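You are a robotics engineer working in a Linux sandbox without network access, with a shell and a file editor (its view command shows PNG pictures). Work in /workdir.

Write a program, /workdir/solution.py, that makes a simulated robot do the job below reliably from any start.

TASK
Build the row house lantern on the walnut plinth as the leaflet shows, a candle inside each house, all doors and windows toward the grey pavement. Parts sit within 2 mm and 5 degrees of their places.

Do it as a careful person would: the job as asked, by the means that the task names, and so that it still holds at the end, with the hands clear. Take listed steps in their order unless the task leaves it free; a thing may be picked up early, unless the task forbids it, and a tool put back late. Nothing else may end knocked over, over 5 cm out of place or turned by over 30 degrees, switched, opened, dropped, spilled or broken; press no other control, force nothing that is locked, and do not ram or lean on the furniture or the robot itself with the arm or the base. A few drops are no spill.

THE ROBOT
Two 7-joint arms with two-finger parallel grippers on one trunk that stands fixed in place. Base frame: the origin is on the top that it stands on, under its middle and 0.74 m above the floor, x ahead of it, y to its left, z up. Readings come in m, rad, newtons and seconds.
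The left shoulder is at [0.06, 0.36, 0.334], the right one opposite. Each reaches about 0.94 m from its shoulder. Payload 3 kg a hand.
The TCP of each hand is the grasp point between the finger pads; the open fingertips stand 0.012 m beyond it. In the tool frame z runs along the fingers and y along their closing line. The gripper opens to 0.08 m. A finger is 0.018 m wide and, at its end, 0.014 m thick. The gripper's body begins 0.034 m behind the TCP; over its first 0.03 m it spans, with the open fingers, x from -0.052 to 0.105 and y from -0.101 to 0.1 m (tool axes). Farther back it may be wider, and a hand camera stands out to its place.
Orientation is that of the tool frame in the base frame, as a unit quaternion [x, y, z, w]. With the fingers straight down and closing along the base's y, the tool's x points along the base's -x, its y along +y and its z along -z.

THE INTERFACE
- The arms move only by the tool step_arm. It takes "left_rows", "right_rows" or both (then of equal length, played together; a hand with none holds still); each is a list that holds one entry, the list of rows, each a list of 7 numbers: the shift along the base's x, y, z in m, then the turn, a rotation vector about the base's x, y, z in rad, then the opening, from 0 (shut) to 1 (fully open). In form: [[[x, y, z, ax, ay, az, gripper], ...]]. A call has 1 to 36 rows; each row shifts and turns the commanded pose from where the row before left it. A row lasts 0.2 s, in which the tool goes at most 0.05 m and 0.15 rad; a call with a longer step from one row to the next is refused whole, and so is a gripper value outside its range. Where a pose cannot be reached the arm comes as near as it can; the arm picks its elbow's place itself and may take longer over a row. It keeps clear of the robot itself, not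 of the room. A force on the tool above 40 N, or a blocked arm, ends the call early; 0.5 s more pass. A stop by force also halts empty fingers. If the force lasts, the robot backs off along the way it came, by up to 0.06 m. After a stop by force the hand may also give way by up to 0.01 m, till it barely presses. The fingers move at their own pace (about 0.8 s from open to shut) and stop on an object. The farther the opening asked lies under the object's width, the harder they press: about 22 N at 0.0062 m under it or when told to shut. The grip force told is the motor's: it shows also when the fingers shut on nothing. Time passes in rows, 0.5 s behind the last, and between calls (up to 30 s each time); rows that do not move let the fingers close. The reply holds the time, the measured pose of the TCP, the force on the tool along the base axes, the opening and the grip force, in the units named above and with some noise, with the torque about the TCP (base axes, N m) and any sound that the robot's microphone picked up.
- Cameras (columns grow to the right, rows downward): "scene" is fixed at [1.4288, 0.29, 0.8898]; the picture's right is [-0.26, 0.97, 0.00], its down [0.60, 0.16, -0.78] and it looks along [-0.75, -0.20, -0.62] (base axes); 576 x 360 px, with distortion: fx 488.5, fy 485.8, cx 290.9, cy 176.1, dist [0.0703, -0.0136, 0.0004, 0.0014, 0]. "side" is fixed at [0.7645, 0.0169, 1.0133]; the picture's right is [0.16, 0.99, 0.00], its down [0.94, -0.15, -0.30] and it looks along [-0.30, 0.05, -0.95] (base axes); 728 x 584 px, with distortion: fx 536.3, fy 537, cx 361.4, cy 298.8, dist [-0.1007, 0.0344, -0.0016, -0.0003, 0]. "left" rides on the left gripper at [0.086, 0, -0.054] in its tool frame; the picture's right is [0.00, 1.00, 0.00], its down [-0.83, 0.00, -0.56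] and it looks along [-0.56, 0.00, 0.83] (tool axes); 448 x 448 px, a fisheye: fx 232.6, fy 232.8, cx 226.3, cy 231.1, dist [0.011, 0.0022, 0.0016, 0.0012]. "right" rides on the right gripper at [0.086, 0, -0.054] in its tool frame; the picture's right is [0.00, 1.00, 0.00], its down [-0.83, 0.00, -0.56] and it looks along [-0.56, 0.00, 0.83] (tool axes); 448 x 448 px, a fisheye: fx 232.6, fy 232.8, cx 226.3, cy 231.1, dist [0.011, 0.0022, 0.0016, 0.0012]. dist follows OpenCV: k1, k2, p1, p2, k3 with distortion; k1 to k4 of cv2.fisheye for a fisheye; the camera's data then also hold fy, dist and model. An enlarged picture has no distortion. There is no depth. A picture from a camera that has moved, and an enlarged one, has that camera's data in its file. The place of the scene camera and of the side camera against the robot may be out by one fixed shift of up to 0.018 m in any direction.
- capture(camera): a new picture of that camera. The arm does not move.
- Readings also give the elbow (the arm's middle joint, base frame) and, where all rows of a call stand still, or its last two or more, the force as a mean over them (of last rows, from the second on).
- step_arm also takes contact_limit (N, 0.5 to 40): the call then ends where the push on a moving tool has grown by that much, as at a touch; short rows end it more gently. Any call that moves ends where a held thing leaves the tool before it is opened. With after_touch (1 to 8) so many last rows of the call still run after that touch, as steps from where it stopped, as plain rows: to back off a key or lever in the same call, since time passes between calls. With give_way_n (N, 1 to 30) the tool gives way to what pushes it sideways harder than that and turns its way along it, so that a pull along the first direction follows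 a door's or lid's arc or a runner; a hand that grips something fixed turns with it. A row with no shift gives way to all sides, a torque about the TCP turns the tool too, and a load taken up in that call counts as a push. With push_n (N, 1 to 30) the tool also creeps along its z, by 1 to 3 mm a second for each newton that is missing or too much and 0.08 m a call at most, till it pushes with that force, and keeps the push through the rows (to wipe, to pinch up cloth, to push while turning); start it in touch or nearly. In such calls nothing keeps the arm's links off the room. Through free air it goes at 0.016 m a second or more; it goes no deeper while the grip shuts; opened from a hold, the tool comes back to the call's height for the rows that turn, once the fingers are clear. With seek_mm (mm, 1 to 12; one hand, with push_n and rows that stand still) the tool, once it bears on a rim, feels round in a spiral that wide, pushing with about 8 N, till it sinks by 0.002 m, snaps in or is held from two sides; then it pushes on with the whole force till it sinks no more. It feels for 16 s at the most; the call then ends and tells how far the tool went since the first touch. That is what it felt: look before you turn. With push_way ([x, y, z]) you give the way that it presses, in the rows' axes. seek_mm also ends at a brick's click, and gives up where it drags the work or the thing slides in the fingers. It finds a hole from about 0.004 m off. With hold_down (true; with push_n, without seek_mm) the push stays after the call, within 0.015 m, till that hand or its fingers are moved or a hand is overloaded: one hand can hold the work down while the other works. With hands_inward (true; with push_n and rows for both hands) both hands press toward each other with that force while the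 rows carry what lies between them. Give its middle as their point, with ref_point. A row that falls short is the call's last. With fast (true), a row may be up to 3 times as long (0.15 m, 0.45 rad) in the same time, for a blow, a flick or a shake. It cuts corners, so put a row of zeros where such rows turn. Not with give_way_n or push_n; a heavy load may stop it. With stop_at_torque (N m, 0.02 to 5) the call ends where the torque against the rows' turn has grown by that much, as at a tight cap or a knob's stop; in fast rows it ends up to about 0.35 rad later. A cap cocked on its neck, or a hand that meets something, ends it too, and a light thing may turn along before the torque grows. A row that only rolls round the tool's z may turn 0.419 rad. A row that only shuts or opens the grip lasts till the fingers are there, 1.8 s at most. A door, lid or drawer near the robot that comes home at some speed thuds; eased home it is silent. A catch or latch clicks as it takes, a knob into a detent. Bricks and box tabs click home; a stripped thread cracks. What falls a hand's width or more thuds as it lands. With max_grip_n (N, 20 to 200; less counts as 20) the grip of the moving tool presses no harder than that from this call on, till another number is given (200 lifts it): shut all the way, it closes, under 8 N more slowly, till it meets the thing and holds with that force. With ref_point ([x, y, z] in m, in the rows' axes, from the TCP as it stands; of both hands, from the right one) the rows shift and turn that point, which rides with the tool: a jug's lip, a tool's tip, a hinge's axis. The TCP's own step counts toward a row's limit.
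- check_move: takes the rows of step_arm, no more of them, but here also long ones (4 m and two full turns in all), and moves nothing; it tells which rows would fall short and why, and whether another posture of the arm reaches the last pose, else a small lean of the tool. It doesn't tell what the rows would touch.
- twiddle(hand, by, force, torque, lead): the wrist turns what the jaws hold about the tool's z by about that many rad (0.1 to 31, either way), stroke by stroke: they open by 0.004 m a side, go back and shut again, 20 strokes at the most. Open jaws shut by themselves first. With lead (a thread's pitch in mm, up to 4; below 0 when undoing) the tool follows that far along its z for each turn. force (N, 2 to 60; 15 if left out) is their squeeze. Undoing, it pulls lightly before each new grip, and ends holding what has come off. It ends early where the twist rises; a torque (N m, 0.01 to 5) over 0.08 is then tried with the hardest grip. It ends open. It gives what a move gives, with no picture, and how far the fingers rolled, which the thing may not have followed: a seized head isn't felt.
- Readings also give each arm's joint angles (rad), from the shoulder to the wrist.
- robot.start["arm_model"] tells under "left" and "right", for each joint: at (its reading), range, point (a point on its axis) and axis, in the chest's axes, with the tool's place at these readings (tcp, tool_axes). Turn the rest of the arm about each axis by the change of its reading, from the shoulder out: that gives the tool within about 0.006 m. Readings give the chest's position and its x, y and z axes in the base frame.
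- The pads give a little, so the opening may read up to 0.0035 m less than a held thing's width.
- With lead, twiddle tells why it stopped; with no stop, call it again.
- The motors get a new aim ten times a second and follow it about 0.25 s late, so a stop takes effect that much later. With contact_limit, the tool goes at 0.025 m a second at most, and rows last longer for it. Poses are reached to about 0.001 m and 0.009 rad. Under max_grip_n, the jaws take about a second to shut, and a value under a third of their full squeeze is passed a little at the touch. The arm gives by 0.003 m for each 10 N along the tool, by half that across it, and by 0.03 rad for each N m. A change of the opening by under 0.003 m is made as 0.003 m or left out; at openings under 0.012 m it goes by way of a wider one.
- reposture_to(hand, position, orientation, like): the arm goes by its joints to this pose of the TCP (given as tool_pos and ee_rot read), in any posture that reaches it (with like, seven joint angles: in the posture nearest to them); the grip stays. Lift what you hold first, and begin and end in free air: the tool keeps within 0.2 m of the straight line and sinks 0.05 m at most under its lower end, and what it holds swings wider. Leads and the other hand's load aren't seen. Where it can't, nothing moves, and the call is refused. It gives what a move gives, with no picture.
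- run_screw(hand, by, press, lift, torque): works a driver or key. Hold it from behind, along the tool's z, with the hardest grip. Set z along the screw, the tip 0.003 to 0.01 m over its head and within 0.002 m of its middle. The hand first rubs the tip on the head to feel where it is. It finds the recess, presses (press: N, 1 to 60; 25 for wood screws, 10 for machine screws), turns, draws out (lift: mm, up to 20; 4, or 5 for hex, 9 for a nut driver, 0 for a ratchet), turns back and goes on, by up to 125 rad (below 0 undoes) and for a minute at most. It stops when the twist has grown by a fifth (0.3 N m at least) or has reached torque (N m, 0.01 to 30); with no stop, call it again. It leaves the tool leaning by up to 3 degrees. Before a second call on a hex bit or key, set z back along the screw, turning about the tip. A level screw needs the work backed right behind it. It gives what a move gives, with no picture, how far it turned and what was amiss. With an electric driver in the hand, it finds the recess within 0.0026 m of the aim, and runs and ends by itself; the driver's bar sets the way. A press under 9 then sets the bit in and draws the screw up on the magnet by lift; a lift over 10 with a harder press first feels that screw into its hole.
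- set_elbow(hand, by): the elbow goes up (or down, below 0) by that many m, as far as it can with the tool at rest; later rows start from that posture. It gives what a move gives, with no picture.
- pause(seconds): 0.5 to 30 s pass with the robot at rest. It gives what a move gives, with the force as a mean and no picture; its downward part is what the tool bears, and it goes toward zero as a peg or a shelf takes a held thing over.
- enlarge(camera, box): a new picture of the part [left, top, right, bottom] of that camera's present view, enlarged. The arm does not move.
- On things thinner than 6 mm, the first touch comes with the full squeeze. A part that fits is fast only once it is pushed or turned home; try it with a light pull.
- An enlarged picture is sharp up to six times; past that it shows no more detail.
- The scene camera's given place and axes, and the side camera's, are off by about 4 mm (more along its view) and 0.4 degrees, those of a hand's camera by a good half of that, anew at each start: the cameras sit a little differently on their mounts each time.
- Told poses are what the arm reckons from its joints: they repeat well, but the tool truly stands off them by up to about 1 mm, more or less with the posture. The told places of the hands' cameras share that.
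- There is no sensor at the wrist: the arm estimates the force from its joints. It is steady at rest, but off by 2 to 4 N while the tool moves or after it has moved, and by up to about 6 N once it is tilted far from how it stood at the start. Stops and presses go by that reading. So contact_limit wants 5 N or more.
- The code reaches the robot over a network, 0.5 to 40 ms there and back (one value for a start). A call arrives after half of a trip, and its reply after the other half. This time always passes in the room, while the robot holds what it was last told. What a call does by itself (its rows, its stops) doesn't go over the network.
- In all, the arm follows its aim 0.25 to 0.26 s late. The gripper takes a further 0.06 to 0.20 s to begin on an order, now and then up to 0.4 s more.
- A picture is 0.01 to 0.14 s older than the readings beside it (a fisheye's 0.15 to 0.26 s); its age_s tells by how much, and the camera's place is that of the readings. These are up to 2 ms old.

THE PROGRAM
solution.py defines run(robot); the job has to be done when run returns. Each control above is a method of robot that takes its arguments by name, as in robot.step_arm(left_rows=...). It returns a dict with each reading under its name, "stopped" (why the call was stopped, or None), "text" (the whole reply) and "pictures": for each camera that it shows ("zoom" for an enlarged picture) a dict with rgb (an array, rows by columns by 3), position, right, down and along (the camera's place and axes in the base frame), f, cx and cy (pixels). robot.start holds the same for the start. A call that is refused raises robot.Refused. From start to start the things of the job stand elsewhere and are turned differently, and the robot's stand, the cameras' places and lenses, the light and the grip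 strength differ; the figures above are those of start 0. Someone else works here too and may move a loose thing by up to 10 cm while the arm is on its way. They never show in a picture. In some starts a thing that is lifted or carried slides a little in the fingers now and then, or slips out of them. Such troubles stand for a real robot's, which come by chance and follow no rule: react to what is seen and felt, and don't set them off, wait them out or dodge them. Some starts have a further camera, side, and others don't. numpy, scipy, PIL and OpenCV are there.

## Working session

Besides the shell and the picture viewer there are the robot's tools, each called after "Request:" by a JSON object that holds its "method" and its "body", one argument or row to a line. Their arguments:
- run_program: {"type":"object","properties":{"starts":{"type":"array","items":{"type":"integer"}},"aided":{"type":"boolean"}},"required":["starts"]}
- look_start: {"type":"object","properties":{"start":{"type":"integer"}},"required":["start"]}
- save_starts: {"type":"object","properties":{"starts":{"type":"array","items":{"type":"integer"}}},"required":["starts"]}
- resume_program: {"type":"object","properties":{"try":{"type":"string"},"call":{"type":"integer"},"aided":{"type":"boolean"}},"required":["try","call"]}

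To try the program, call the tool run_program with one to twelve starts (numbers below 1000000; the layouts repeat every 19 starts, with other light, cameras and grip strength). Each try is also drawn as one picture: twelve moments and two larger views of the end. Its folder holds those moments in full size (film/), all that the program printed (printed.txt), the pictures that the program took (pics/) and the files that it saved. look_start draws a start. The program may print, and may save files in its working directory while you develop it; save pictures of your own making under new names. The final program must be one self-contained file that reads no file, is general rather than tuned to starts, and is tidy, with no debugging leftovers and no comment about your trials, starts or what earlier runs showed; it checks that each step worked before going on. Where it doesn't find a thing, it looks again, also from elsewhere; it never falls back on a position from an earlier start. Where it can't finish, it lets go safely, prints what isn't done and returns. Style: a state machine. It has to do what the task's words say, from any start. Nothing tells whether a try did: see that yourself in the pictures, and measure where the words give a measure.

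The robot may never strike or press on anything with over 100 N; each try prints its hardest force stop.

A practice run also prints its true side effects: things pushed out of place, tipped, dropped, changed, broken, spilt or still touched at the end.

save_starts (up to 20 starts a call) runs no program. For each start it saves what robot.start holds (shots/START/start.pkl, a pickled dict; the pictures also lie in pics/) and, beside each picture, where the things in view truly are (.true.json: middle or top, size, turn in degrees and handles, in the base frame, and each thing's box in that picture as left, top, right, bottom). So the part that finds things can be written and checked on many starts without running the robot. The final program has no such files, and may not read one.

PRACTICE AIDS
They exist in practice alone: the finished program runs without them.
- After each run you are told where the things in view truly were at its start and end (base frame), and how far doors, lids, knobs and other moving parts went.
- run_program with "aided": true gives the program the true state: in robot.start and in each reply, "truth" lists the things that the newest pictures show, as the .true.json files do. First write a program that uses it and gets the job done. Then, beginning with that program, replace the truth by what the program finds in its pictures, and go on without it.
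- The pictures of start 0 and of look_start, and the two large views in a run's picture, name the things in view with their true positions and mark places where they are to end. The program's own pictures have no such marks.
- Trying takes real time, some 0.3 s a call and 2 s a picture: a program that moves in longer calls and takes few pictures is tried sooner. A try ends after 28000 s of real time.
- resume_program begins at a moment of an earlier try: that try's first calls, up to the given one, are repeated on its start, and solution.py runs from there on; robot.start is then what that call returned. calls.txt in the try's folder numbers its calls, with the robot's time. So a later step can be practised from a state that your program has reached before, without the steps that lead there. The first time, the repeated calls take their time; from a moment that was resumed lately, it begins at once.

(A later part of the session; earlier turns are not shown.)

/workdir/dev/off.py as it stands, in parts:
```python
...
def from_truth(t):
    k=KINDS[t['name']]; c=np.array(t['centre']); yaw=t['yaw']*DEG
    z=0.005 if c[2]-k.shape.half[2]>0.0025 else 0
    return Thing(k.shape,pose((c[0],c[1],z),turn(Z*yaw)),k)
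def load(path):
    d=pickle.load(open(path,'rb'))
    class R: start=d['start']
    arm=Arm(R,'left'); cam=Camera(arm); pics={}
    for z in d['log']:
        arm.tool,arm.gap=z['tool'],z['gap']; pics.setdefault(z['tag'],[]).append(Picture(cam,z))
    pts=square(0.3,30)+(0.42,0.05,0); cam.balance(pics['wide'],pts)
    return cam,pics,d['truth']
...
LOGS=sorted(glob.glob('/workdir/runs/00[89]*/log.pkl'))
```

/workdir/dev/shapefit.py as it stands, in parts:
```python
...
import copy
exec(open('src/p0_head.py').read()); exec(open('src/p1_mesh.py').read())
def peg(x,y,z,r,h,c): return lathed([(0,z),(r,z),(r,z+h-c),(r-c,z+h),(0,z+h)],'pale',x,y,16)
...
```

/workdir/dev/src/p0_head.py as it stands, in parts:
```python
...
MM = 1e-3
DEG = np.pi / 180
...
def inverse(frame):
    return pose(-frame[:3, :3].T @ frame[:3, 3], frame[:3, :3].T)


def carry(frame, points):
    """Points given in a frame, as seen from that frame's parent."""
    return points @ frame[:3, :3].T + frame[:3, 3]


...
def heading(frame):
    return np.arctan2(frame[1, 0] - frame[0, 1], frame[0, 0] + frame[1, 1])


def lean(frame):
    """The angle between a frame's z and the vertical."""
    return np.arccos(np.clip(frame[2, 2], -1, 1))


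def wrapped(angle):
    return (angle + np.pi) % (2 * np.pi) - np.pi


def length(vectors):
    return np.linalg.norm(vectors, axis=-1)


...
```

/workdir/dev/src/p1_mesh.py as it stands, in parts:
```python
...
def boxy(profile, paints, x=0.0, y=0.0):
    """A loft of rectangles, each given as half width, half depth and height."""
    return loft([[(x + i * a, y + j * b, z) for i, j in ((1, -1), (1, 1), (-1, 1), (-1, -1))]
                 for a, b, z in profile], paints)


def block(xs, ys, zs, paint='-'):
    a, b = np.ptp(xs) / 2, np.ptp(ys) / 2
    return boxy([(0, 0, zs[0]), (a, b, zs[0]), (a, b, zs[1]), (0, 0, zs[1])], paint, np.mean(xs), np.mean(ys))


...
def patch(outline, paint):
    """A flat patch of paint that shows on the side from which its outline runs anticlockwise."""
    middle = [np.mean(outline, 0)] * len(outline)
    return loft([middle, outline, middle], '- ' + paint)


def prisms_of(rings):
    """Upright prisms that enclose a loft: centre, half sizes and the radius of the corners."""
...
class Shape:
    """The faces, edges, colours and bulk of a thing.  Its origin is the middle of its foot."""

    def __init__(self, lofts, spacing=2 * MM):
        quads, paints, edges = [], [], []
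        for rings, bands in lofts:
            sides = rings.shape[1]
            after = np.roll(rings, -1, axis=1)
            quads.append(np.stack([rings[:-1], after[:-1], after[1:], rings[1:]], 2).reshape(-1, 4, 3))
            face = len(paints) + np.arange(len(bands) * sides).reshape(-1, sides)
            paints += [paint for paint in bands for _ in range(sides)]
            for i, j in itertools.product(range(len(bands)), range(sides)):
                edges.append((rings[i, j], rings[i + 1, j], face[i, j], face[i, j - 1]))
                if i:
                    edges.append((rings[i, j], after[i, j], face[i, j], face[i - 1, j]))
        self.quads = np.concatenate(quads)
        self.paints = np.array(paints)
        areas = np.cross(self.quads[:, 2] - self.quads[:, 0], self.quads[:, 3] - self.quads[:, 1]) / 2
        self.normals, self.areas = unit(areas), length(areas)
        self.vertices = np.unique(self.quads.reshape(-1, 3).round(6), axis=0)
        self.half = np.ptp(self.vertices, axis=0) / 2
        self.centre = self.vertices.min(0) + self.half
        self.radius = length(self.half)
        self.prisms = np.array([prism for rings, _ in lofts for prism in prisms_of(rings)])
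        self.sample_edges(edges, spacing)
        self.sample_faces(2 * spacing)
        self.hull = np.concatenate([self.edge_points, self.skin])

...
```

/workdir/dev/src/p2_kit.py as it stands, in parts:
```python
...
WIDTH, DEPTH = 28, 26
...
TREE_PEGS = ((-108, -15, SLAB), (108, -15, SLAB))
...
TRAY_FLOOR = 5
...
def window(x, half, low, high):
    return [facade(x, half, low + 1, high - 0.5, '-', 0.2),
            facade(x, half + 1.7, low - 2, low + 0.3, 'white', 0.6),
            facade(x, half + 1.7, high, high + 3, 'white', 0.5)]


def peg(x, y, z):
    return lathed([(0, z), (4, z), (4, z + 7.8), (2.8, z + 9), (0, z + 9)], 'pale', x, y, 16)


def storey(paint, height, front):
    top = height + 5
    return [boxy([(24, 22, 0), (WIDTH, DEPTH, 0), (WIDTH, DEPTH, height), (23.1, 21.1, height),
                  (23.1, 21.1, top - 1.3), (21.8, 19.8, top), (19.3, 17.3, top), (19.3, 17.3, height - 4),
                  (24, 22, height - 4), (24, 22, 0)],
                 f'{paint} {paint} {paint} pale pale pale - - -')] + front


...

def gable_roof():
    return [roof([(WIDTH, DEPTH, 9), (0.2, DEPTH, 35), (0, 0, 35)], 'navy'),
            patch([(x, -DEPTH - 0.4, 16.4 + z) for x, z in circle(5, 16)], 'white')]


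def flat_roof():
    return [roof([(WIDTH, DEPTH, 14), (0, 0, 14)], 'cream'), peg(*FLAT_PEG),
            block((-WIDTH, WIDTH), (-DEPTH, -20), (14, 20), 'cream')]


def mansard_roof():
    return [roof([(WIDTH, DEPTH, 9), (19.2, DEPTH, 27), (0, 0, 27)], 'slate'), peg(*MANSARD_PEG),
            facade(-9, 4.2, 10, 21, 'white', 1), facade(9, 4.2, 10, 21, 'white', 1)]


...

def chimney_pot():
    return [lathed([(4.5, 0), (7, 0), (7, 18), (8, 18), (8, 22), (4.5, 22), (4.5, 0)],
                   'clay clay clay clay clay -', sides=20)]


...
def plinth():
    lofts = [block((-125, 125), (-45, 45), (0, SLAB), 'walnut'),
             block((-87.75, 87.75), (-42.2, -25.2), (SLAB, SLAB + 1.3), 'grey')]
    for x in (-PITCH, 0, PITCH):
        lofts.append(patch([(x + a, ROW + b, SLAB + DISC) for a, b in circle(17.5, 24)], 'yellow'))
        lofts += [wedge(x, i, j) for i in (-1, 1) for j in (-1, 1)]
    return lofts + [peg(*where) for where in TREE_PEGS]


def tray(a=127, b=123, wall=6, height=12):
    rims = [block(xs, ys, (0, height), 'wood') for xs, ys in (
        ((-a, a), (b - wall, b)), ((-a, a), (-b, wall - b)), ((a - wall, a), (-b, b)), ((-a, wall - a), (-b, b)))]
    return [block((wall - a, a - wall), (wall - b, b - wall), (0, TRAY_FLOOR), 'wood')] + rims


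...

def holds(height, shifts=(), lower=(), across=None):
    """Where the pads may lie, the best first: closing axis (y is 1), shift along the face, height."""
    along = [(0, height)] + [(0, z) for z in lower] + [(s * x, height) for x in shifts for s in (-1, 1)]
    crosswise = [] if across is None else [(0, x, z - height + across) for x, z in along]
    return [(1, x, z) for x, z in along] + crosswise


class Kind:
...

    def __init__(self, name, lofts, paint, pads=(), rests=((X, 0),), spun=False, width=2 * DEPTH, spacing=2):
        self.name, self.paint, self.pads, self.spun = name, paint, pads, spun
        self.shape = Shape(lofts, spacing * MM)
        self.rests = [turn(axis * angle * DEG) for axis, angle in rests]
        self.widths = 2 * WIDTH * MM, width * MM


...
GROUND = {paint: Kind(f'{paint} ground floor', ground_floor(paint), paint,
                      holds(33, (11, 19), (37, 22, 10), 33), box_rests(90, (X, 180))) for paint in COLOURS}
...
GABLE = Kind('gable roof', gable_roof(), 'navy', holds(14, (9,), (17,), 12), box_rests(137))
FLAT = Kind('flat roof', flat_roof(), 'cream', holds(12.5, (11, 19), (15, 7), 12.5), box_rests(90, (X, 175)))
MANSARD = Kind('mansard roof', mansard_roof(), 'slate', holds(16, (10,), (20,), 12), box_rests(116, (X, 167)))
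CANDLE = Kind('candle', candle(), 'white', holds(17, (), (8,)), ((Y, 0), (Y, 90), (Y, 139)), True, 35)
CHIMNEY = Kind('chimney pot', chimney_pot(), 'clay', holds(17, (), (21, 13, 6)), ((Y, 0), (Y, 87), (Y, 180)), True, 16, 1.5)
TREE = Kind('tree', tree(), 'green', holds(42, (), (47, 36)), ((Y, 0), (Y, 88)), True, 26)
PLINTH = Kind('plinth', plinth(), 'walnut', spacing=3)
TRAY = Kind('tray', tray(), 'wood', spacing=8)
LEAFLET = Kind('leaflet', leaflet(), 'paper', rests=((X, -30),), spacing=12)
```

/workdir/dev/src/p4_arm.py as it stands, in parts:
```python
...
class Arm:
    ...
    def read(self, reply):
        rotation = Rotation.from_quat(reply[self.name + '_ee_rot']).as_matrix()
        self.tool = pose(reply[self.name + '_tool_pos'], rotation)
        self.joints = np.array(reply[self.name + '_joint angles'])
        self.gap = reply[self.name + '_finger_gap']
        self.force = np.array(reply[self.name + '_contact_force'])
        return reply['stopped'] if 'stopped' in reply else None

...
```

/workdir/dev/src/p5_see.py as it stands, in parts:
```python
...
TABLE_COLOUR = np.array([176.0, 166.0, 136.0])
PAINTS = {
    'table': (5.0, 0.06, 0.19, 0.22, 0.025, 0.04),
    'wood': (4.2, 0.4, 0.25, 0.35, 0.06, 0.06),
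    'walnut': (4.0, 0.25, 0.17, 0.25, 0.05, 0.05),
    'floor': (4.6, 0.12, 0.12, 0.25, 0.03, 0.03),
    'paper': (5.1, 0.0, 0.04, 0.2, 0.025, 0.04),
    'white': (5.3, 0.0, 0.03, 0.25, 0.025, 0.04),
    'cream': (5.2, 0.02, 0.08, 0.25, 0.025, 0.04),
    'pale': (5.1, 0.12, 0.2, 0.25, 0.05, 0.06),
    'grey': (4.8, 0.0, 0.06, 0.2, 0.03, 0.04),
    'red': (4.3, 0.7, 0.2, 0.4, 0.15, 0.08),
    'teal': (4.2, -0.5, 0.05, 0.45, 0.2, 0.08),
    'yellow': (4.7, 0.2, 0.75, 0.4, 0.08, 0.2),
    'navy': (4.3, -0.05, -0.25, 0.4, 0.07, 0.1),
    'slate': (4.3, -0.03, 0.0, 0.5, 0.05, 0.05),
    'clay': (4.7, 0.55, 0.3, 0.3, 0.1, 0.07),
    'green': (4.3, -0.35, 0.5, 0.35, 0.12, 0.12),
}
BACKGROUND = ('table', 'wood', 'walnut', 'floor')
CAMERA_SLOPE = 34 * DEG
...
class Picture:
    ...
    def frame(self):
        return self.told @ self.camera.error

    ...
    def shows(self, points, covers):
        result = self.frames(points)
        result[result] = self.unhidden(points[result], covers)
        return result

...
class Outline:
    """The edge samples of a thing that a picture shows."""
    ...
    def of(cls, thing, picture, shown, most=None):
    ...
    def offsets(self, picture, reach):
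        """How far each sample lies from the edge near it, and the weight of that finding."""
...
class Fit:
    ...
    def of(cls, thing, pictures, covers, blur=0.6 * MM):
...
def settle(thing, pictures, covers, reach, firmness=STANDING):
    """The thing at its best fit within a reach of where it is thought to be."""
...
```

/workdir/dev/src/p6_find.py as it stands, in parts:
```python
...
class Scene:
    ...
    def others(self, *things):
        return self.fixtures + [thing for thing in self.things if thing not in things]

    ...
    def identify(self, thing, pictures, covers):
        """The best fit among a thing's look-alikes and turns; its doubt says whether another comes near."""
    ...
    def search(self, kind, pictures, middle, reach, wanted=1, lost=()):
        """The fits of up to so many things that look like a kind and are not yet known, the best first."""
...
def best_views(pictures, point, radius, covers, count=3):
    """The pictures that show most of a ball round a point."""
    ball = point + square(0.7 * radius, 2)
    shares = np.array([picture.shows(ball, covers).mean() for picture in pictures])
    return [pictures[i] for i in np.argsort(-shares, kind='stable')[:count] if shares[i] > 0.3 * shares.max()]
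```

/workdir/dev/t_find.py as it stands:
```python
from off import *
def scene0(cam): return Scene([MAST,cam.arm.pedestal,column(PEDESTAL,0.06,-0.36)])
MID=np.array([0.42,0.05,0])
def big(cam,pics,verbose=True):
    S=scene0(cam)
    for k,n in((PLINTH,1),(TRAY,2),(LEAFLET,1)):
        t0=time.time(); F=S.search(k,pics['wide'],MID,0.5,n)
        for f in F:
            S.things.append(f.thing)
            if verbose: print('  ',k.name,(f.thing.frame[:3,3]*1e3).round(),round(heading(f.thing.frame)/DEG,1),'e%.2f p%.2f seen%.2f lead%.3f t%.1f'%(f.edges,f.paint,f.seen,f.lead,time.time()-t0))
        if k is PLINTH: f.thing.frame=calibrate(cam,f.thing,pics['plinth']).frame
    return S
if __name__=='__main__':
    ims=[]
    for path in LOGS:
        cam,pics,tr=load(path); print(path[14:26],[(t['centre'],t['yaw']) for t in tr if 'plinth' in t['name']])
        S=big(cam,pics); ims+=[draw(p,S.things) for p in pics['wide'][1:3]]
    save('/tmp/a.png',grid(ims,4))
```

View /tmp/a.png

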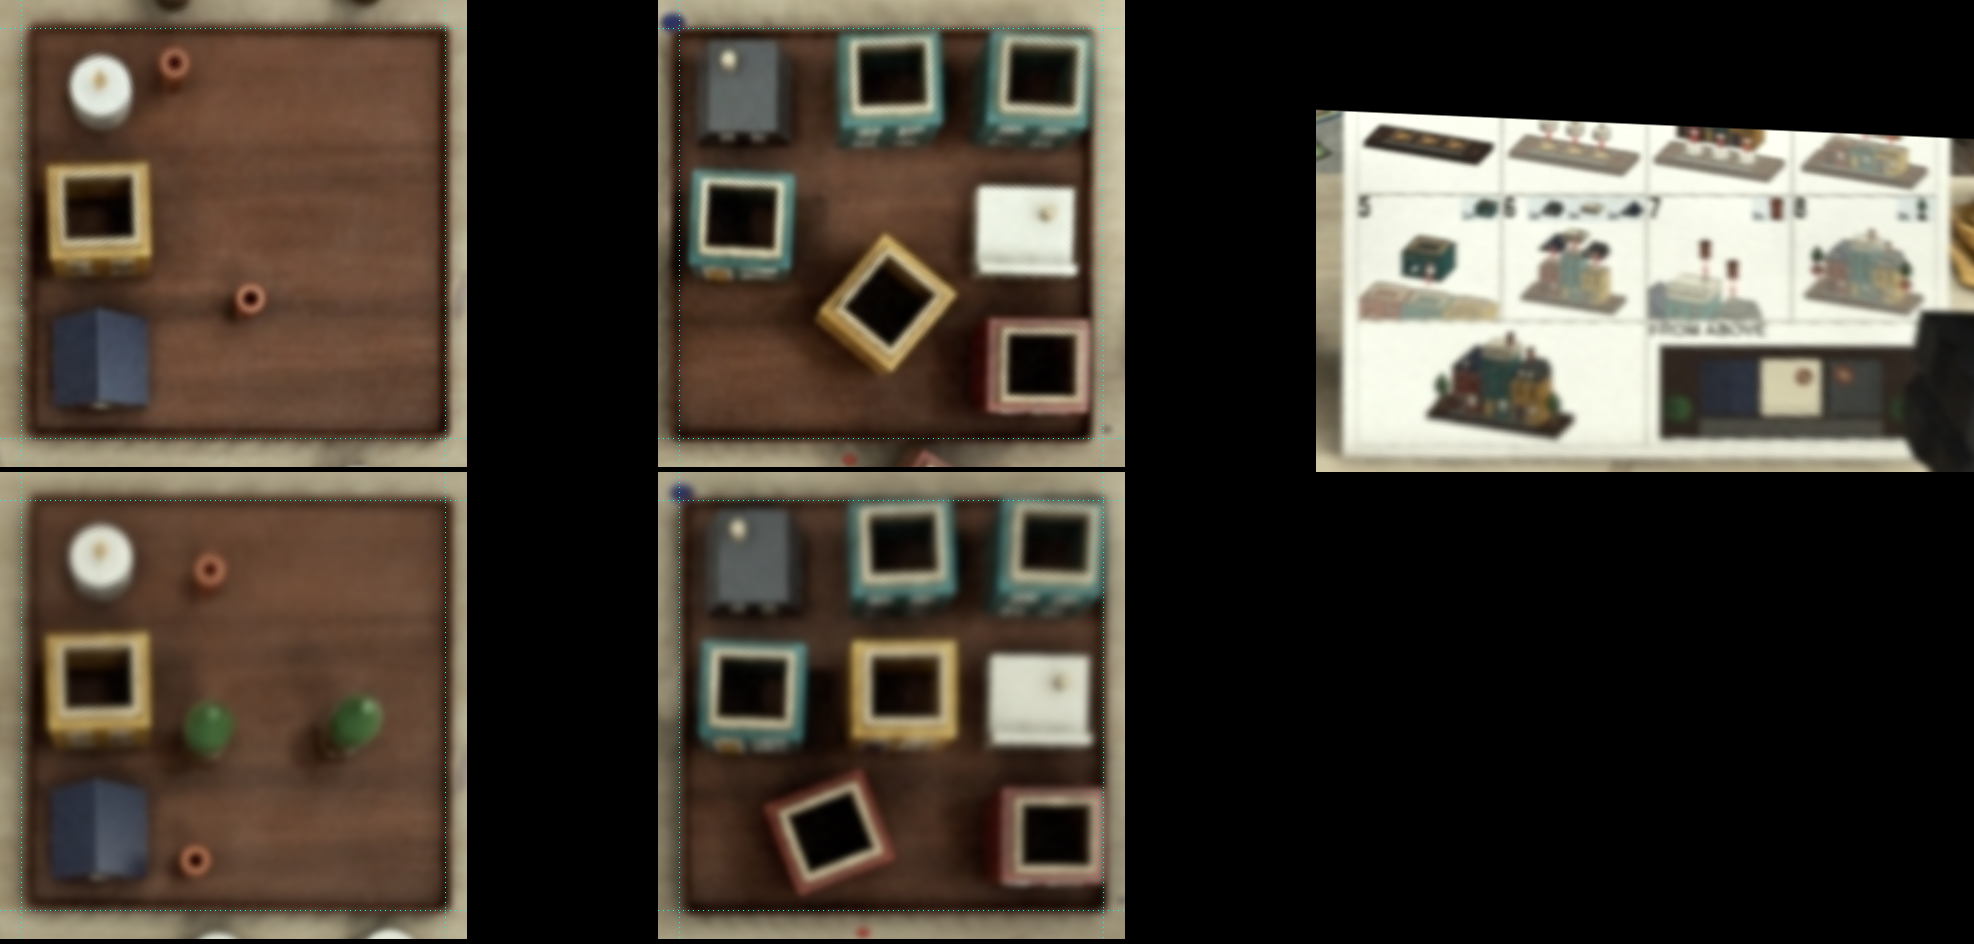

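```bash
cd /workdir/dev/src; python3 - <<'EOF'
s=open('p5_see.py').read()
a=s.index("PAINTS = {"); b=s.index("BACKGROUND =")
s=s[:a]+"""PAINTS = {
    'table': (5.05, 0.06, 0.19, 0.18, 0.018, 0.024),
    'floor': (4.8, 0.07, 0.13, 0.15, 0.02, 0.025),
    'wood': (4.15, 0.35, 0.28, 0.4, 0.05, 0.05),
    'walnut': (3.95, 0.23, 0.23, 0.3, 0.05, 0.06),
    'white': (5.25, 0.0, 0.07, 0.3, 0.022, 0.033),
    'pale': (5.05, 0.12, 0.23, 0.25, 0.04, 0.05),
    'grey': (4.84, 0.0, 0.08, 0.15, 0.02, 0.03),
    'red': (4.1, 0.78, 0.25, 0.55, 0.18, 0.11),
    'teal': (4.25, -0.4, 0.08, 0.45, 0.14, 0.05),
    'yellow': (4.7, 0.22, 0.68, 0.4, 0.06, 0.16),
    'navy': (4.4, -0.09, -0.16, 0.3, 0.04, 0.06),
    'slate': (4.2, -0.03, 0.04, 0.45, 0.03, 0.04),
    'clay': (4.6, 0.53, 0.33, 0.35, 0.07, 0.06),
    'green': (4.3, -0.3, 0.53, 0.28, 0.08, 0.09),
}
"""+s[b:]
open('p5_see.py','w').write(s)
s=open('p2_kit.py').read()
s=s.replace("'cream'","'white'")
a=s.index("def tray("); b=s.index("def holds(")
s=s[:a]+'''def tray():
    """The outside of a tray, and its floor and rims as its bulk."""
    a, b, wall, height = 126, 123, 7, 12
    rims = [block(xs, ys, (0, height)) for xs, ys in (
        ((-a, a), (b - wall, b)), ((-a, a), (-b, wall - b)), ((a - wall, a), (-b, b)), ((-a, wall - a), (-b, b)))]
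    return Shape([block((-a, a), (-b, b), (0, height - 1), 'wood')], 8 * MM,
                 rims + [block((-a, a), (-b, b), (0, TRAY_FLOOR))])


def leaflet():
    """The leaflet's face with its dark view from above, and the board with its stand as its bulk."""
    sheet, panel = (patch([(xs[i], y, zs[j]) for i, j in ((0, 0), (1, 0), (1, 1), (0, 1))], paint)
                    for xs, y, zs, paint in (((-211, 211), 0, (0, 305), 'white'), ((11, 191), -0.5, (13, 77), '-')))
    return Shape([sheet, panel], 10 * MM, [block((-213, 213), (-1, 40), (0, 308))])


'''+s[b:]
s=s.replace("def __init__(self, name, lofts, paint, pads=(), rests=((X, 0),), spun=False, width=2 * DEPTH, spacing=2):","def __init__(self, name, shape, paint, pads=(), rests=((X, 0),), spun=False, width=2 * DEPTH):")
s=s.replace("""        self.name, self.paint, self.pads, self.spun = name, paint, pads, spun
        self.shape = Shape(lofts, spacing * MM)
""","""        self.name, self.shape, self.paint, self.pads, self.spun = name, shape, paint, pads, spun
""")
s=s.replace("True, 16, 1.5)","True, 16)").replace(", spacing=3)",")").replace(", spacing=8)",")").replace("'paper', rests=((X, -30),), spacing=12)","'white', rests=((X, -30),))")
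s=s.replace("""    return [boxy([(24, 22, 0), (WIDTH""","""    return Shape([boxy([(24, 22, 0), (WIDTH""").replace("""pale pale pale - - -')] + front""","""pale pale pale - - -')] + front)""")
import re
for fn in('gable_roof','flat_roof','mansard_roof','candle','chimney_pot','tree'):
    a=s.index(f'def {fn}('); b=s.index('\n\n\n',a); body=s[a:b]
    body=body.replace('return [','return Shape([',1).replace('\n            ','\n                  ')+(', 1.5 * MM)' if fn=='chimney_pot' else ')')
    s=s[:a]+body+s[b:]
s=s.replace("return lofts + [peg(*where) for where in TREE_PEGS]","return Shape(lofts + [peg(*where) for where in TREE_PEGS], 3 * MM)")
open('p2_kit.py','w').write(s)
s=open('p1_mesh.py').read()
s=s.replace("def __init__(self, lofts, spacing=2 * MM):","def __init__(self, lofts, spacing=2 * MM, bulk=None):").replace("for rings, _ in lofts for prism","for rings, _ in bulk or lofts for prism")
s=s.replace("""        self.half = np.ptp(self.vertices, axis=0) / 2
        self.centre = self.vertices.min(0) + self.half
        self.radius = length(self.half)
        self.prisms = np.array([prism for rings, _ in bulk or lofts for prism in prisms_of(rings)])
""","""        self.prisms = np.array([prism for rings, _ in bulk or lofts for prism in prisms_of(rings)])
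        low, high = (self.prisms[:, :3] - self.prisms[:, 3:6]).min(0), (self.prisms[:, :3] + self.prisms[:, 3:6]).max(0)
        self.centre, self.half = (high + low) / 2, (high - low) / 2
        self.radius = length(self.half)
""")
open('p1_mesh.py','w').write(s)
EOF
cd ..; cat > t_find2.py <<'EOF'
from t_find import *
ORDER=[(GROUND['teal'],3),(GROUND['yellow'],2),(GROUND['red'],2),(TREE,2),(CANDLE,3),(FLAT,1),(GABLE,1),(MANSARD,1),(CHIMNEY,2)]
ims=[]
for path in [LOGS[int(i)] for i in sys.argv[1:]]:
    cam,pics,tr=load(path); print(path[14:26]); t0=time.time()
    S=big(cam,pics); T=[from_truth(t) for t in tr]
    for k,n in ORDER:
        t1=time.time(); F=S.search(k,pics['tile'],MID,0.5,n); line=''
        for f in F:
            S.things.append(f.thing); t=min(T,key=lambda t:length(t.centre-f.thing.centre)); d=length((t.frame-f.thing.frame)[:3,3])*1e3
            dy=wrapped(heading(t.frame)-heading(f.thing.frame))/DEG*(not k.spun)
            line+=' | %s%s d%.1f y%.0f e%.2f p%.2f l%.0f'%('' if t.kind is f.thing.kind or k is TREE else 'WRONG ', 'LYING' if lean(f.thing.frame)>.1 else '',d if k is not TREE else 0,dy,f.edges,f.paint,min(999,f.lead*1e3))
        print('  ',k.paint,'MISSING' if len(F)<n else '','%.1fs'%(time.time()-t1),line)
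    for t in S.all(TRAY):
        cov=S.others(t); v=best_views(pics['tile'],t.centre,.17,cov,6); f=S.identify(settle(t,v,cov,6*MM),v,cov); res={}
        for p in v:
            o=Outline.of(f.thing,p,lambda x:p.shows(x,cov)); off,w=o.offsets(p,2*MM); loc=carry(inverse(f.thing.frame),o.points); ac=o.across@f.thing.frame[:3,:3]
            for l,a,x,ww in zip(loc,ac,off,w):
                ax=int(abs(l[1])>.1229)
                if abs(a[ax])>.5 and ww>.3*w.max(): res.setdefault((ax,l[2]>.005),[]).append(x/a[ax]*np.sign(l[ax]))
        print('   tray',(f.thing.frame[:3,3]*1e3).round(),round(heading(f.thing.frame)/DEG),'e%.2f l%.0f'%(f.edges,f.lead*1e3),{(k[0],int(k[1])):round(float(np.median(v))*1e3,1) for k,v in sorted(res.items())})
    print('  total %.0f'%(time.time()-t0))
EOF
python3 t_find2.py 0 1 2 3 4 5
```

```text
008_start15/
   plinth [409.  -6.   1.] -76.3 e0.60 p0.77 seen10.34 lead2.845 t1.9
   tray [602. 246.   1.] 45.0 e0.71 p0.72 seen3.00 lead0.200 t1.1
   leaflet [271. 184.   4.] 42.1 e0.73 p0.62 seen2.14 leadinf t0.5
   teal  11.5s  | WRONG  d3.8 y-180 e0.59 p0.44 l13 |  d4.6 y-0 e0.55 p0.61 l12 |  d4.6 y-1 e0.49 p0.46 l81
   yellow  15.8s  | WRONG  d1.7 y-1 e0.62 p0.58 l55 |  d4.9 y-1 e0.47 p0.53 l12
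   red  7.8s  | LYING d40.1 y0 e0.62 p0.75 l20 |  d3.8 y0 e0.50 p0.46 l58
   green  0.9s  |  d0.0 y0 e0.58 p0.91 l999 |  d0.0 y-0 e0.44 p0.83 l999
   white MISSING 1.9s  |  d1.9 y-0 e0.61 p0.82 l999 |  d1.8 y-0 e0.58 p0.83 l999
   white  6.7s  | LYING d20.5 y-169 e0.44 p0.60 l38
   navy  0.7s  |  d3.1 y-180 e0.64 p0.82 l330
   slate  0.8s  |  d5.8 y1 e0.56 p0.67 l87
   clay MISSING 2.8s  |  d1.0 y0 e0.41 p0.54 l999
   tray [601. 246.   7.] 45 e0.75 l51 {(0, 0): -0.2, (0, 1): 0.3, (1, 0): -0.2, (1, 1): -0.2}
  total 53
009_start10/
   plinth [407.  19.  -4.] -92.3 e0.53 p0.68 seen10.43 lead2.718 t3.4
   tray [602. 246.  -1.] -135.1 e0.71 p0.73 seen3.36 lead0.141 t1.1
   tray [ 191. -164.    1.] -135.0 e0.66 p0.35 seen2.76 lead0.183 t1.1
   leaflet [248. 152.   5.] 38.8 e0.78 p0.78 seen3.03 leadinf t0.4
   teal  3.9s  |  d2.0 y-1 e0.72 p0.58 l39 |  d1.1 y-0 e0.65 p0.65 l99 |  d1.3 y-0 e0.62 p0.59 l93
   yellow  16.9s  |  d1.3 y0 e0.70 p0.63 l90 | WRONG LYING d107.6 y-20 e0.36 p0.71 l0
   red MISSING 2.6s  |  d1.6 y-0 e0.69 p0.37 l96
   green  1.7s  |  d0.0 y0 e0.58 p0.87 l999 |  d0.0 y-0 e0.53 p0.81 l999
   white MISSING 3.8s 
   white  1.4s  |  d1.3 y0 e0.62 p0.78 l285
   navy  1.0s  |  d1.2 y0 e0.61 p0.81 l16
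   slate  1.2s  |  d1.3 y0 e0.68 p0.70 l61
   clay  0.6s  |  d0.7 y-0 e0.72 p0.59 l999 |  d1.5 y0 e0.59 p0.68 l999
   tray [601. 251.   6.] -45 e0.60 l52 {(0, 0): -0.8, (0, 1): 0.2, (1, 0): -0.2, (1, 1): 0.2}
   tray [ 191. -167.    5.] -135 e0.76 l237 {(0, 0): 0.0, (0, 1): -0.1, (1, 0): 0.3, (1, 1): 0.1}
  total 39
009_start13/
   plinth [386.  57.   3.] -167.3 e0.49 p0.77 seen8.76 lead1.786 t1.9
   tray [600. 245.   3.] 45.0 e0.74 p0.67 seen3.39 lead0.300 t1.3
   leaflet [262. 177.   5.] 45.3 e0.74 p0.80 seen2.79 leadinf t0.4
   teal  15.9s  |  d5.7 y-1 e0.55 p0.52 l6 | WRONG  d4.3 y-180 e0.50 p0.50 l26 | WRONG  d5.6 y-179 e0.44 p0.56 l31
   yellow  18.6s  |  d6.1 y180 e0.45 p0.50 l19 | WRONG LYING d339.9 y69 e0.41 p0.86 l2
   red  11.5s  | LYING d29.6 y-88 e0.55 p0.26 l35 | WRONG  d6.1 y0 e0.50 p0.62 l11
   green  2.2s  |  d0.0 y0 e0.46 p0.85 l999 |  d0.0 y0 e0.40 p0.86 l999
   white MISSING 3.2s  |  d2.0 y0 e0.55 p0.80 l999 | WRONG LYING d21.8 y-0 e0.42 p0.75 l999
   white  8.5s  |  d5.6 y1 e0.36 p0.74 l60
   navy  3.7s  |  d0.9 y1 e0.42 p0.87 l15
   slate MISSING 8.3s 
   clay  3.6s  |  d2.1 y0 e0.43 p0.67 l999 |  d1.5 y0 e0.36 p0.71 l999
   tray [603. 246.   7.] 45 e0.59 l52 {(0, 0): -0.3, (0, 1): 0.3, (1, 0): 0.4, (1, 1): -0.2}
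  total 80
009_start24/
   plinth [438.  -2.  -3.] -66.0 e0.51 p0.73 seen10.38 lead2.293 t4.9
   tray [603. 247.  -1.] -134.8 e0.69 p0.58 seen3.41 lead0.266 t1.3
   tray [ 194. -156.   -0.] -130.4 e0.56 p0.41 seen2.80 lead0.150 t1.3
   leaflet [255. 149.   4.] 48.9 e0.78 p0.83 seen2.95 leadinf t0.4
   teal  12.3s  | WRONG LYING d43.2 y96 e0.69 p0.95 l1 |  d1.9 y-0 e0.56 p0.65 l62 |  d1.8 y2 e0.49 p0.61 l99
   yellow MISSING 18.1s  | WRONG LYING d40.9 y-67 e0.70 p0.94 l82
   red  3.7s  |  d2.4 y-0 e0.61 p0.52 l135 |  d2.4 y0 e0.58 p0.54 l59
   green  1.7s  |  d0.0 y0 e0.57 p0.86 l999 |  d0.0 y-0 e0.48 p0.84 l999
   white MISSING 4.0s 
   white  9.5s  |  d1.4 y-0 e0.53 p0.80 l280
   navy  4.8s  |  d2.1 y1 e0.52 p0.82 l12
   slate  0.8s  |  d2.3 y0 e0.62 p0.71 l52
   clay  2.8s  |  d1.5 y0 e0.56 p0.59 l999 |  d1.6 y-0 e0.53 p0.80 l999
   tray [601. 251.   6.] -45 e0.58 l77 {(0, 0): -1.0, (0, 1): 0.1, (1, 0): 0.2, (1, 1): -0.1}
   tray [ 193. -156.    5.] -131 e0.62 l215 {(0, 0): -1.0, (0, 1): -0.0, (1, 1): 0.1}
  total 66
009_start3/l
   plinth [451.  16.   2.] -31.1 e0.54 p0.80 seen10.69 lead2.087 t4.2
   tray [601. 246.   3.] -135.2 e0.71 p0.61 seen3.43 lead0.258 t1.1
   tray [ 180. -155.    3.] 47.4 e0.66 p0.49 seen2.71 lead0.058 t1.1
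   leaflet [248. 174.   1.] 40.1 e0.57 p0.78 seen2.91 leadinf t0.4
   teal  9.6s  | WRONG  d0.7 y-179 e0.63 p0.56 l48 | WRONG  d0.4 y-179 e0.60 p0.60 l59 | WRONG LYING d41.8 y55 e0.56 p0.67 l7
   yellow  16.9s  |  d1.1 y0 e0.49 p0.73 l52 | WRONG LYING d233.2 y-121 e0.38 p0.84 l3
   red  14.3s  | WRONG  d1.1 y1 e0.51 p0.52 l12 |  d3.6 y0 e0.46 p0.50 l2
   green  2.1s  |  d0.0 y0 e0.50 p0.91 l999 |  d0.0 y0 e0.44 p0.81 l999
   white MISSING 2.6s  |  d2.8 y-0 e0.57 p0.85 l999
   white  7.5s  |  d2.8 y1 e0.39 p0.77 l128
   navy  4.5s  |  d0.8 y1 e0.44 p0.86 l12
   slate  10.8s  |  d2.8 y-0 e0.53 p0.71 l49
   clay MISSING 3.5s  |  d2.6 y0 e0.48 p0.70 l999
   tray [601. 247.   5.] -135 e0.60 l43 {(0, 0): 0.5, (0, 1): -0.1, (1, 0): -0.0, (1, 1): -0.1}
   tray [ 179. -154.    6.] 47 e0.73 l355 {(0, 0): 0.3, (0, 1): 0.2, (1, 0): -0.1, (1, 1): -0.2}
  total 79
009_start8/l
   plinth [437.   1.  -1.] -128.5 e0.48 p0.70 seen10.04 lead1.861 t5.0
   tray [603. 247.  -1.] -134.8 e0.75 p0.59 seen3.37 lead0.313 t1.1
   tray [ 193. -164.   -1.] 45.0 e0.71 p0.23 seen2.70 lead0.244 t1.1
   leaflet [263. 182.   4.] 47.5 e0.80 p0.81 seen2.80 leadinf t0.4
   teal  13.1s  |  d2.3 y-180 e0.70 p0.63 l8 |  d2.2 y-0 e0.61 p0.55 l82 |  d2.4 y1 e0.53 p0.58 l26
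   yellow MISSING 15.0s  |  d2.2 y-0 e0.60 p0.58 l155
   red MISSING 2.1s  |  d2.8 y-0 e0.65 p0.42 l140
   green  0.4s  |  d0.0 y0 e0.63 p0.91 l999 |  d0.0 y-0 e0.57 p0.83 l999
   white MISSING 2.9s  |  d1.3 y0 e0.83 p0.88 l999
   white  7.7s  |  d1.0 y0 e0.55 p0.82 l210
   navy  1.0s  |  d1.6 y1 e0.60 p0.82 l13
   slate  1.0s  |  d1.6 y-0 e0.63 p0.64 l53
   clay MISSING 2.9s  |  d1.0 y0 e0.60 p0.62 l999
   tray [601. 247.   6.] -135 e0.61 l297 {(0, 0): -0.1, (0, 1): -0.3, (1, 0): 0.5, (1, 1): -0.2}
   tray [ 193. -165.    5.] 45 e0.65 l232 {(0, 0): 0.3, (0, 1): -0.2, (1, 0): -0.1, (1, 1): 0.0}
  total 54
```

```bash
cd /workdir; ls; ls dev dev/src runs; wc -l dev/src/*
```

```text
dev
pics
runs
shots
solution.py
start0
dev:
base.py
build.py
kin0.py
meas.py
mont.py
mont2.py
off.py
par1.pkl
par2.pkl
sf1.py
sf2.py
sf3.py
sf4.py
shapefit.py
src
t_arm.py
t_bias.py
t_cal.py
t_col.py
t_find.py
t_find2.py
tr1.py
util.py
x_survey.py

dev/src:
p0_head.py
p1_mesh.py
p2_kit.py
p3_world.py
p4_arm.py
p5_see.py
p6_find.py

runs:
002_start1
003_start0
004_start0
005_start0
006_start0
007_start0
008_start15
009_start10
009_start13
009_start24
009_start3
009_start8
   80 dev/src/p0_head.py
  141 dev/src/p1_mesh.py
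  149 dev/src/p2_kit.py
   82 dev/src/p3_world.py
  202 dev/src/p4_arm.py
  367 dev/src/p5_see.py
  114 dev/src/p6_find.py
 1135 total
```

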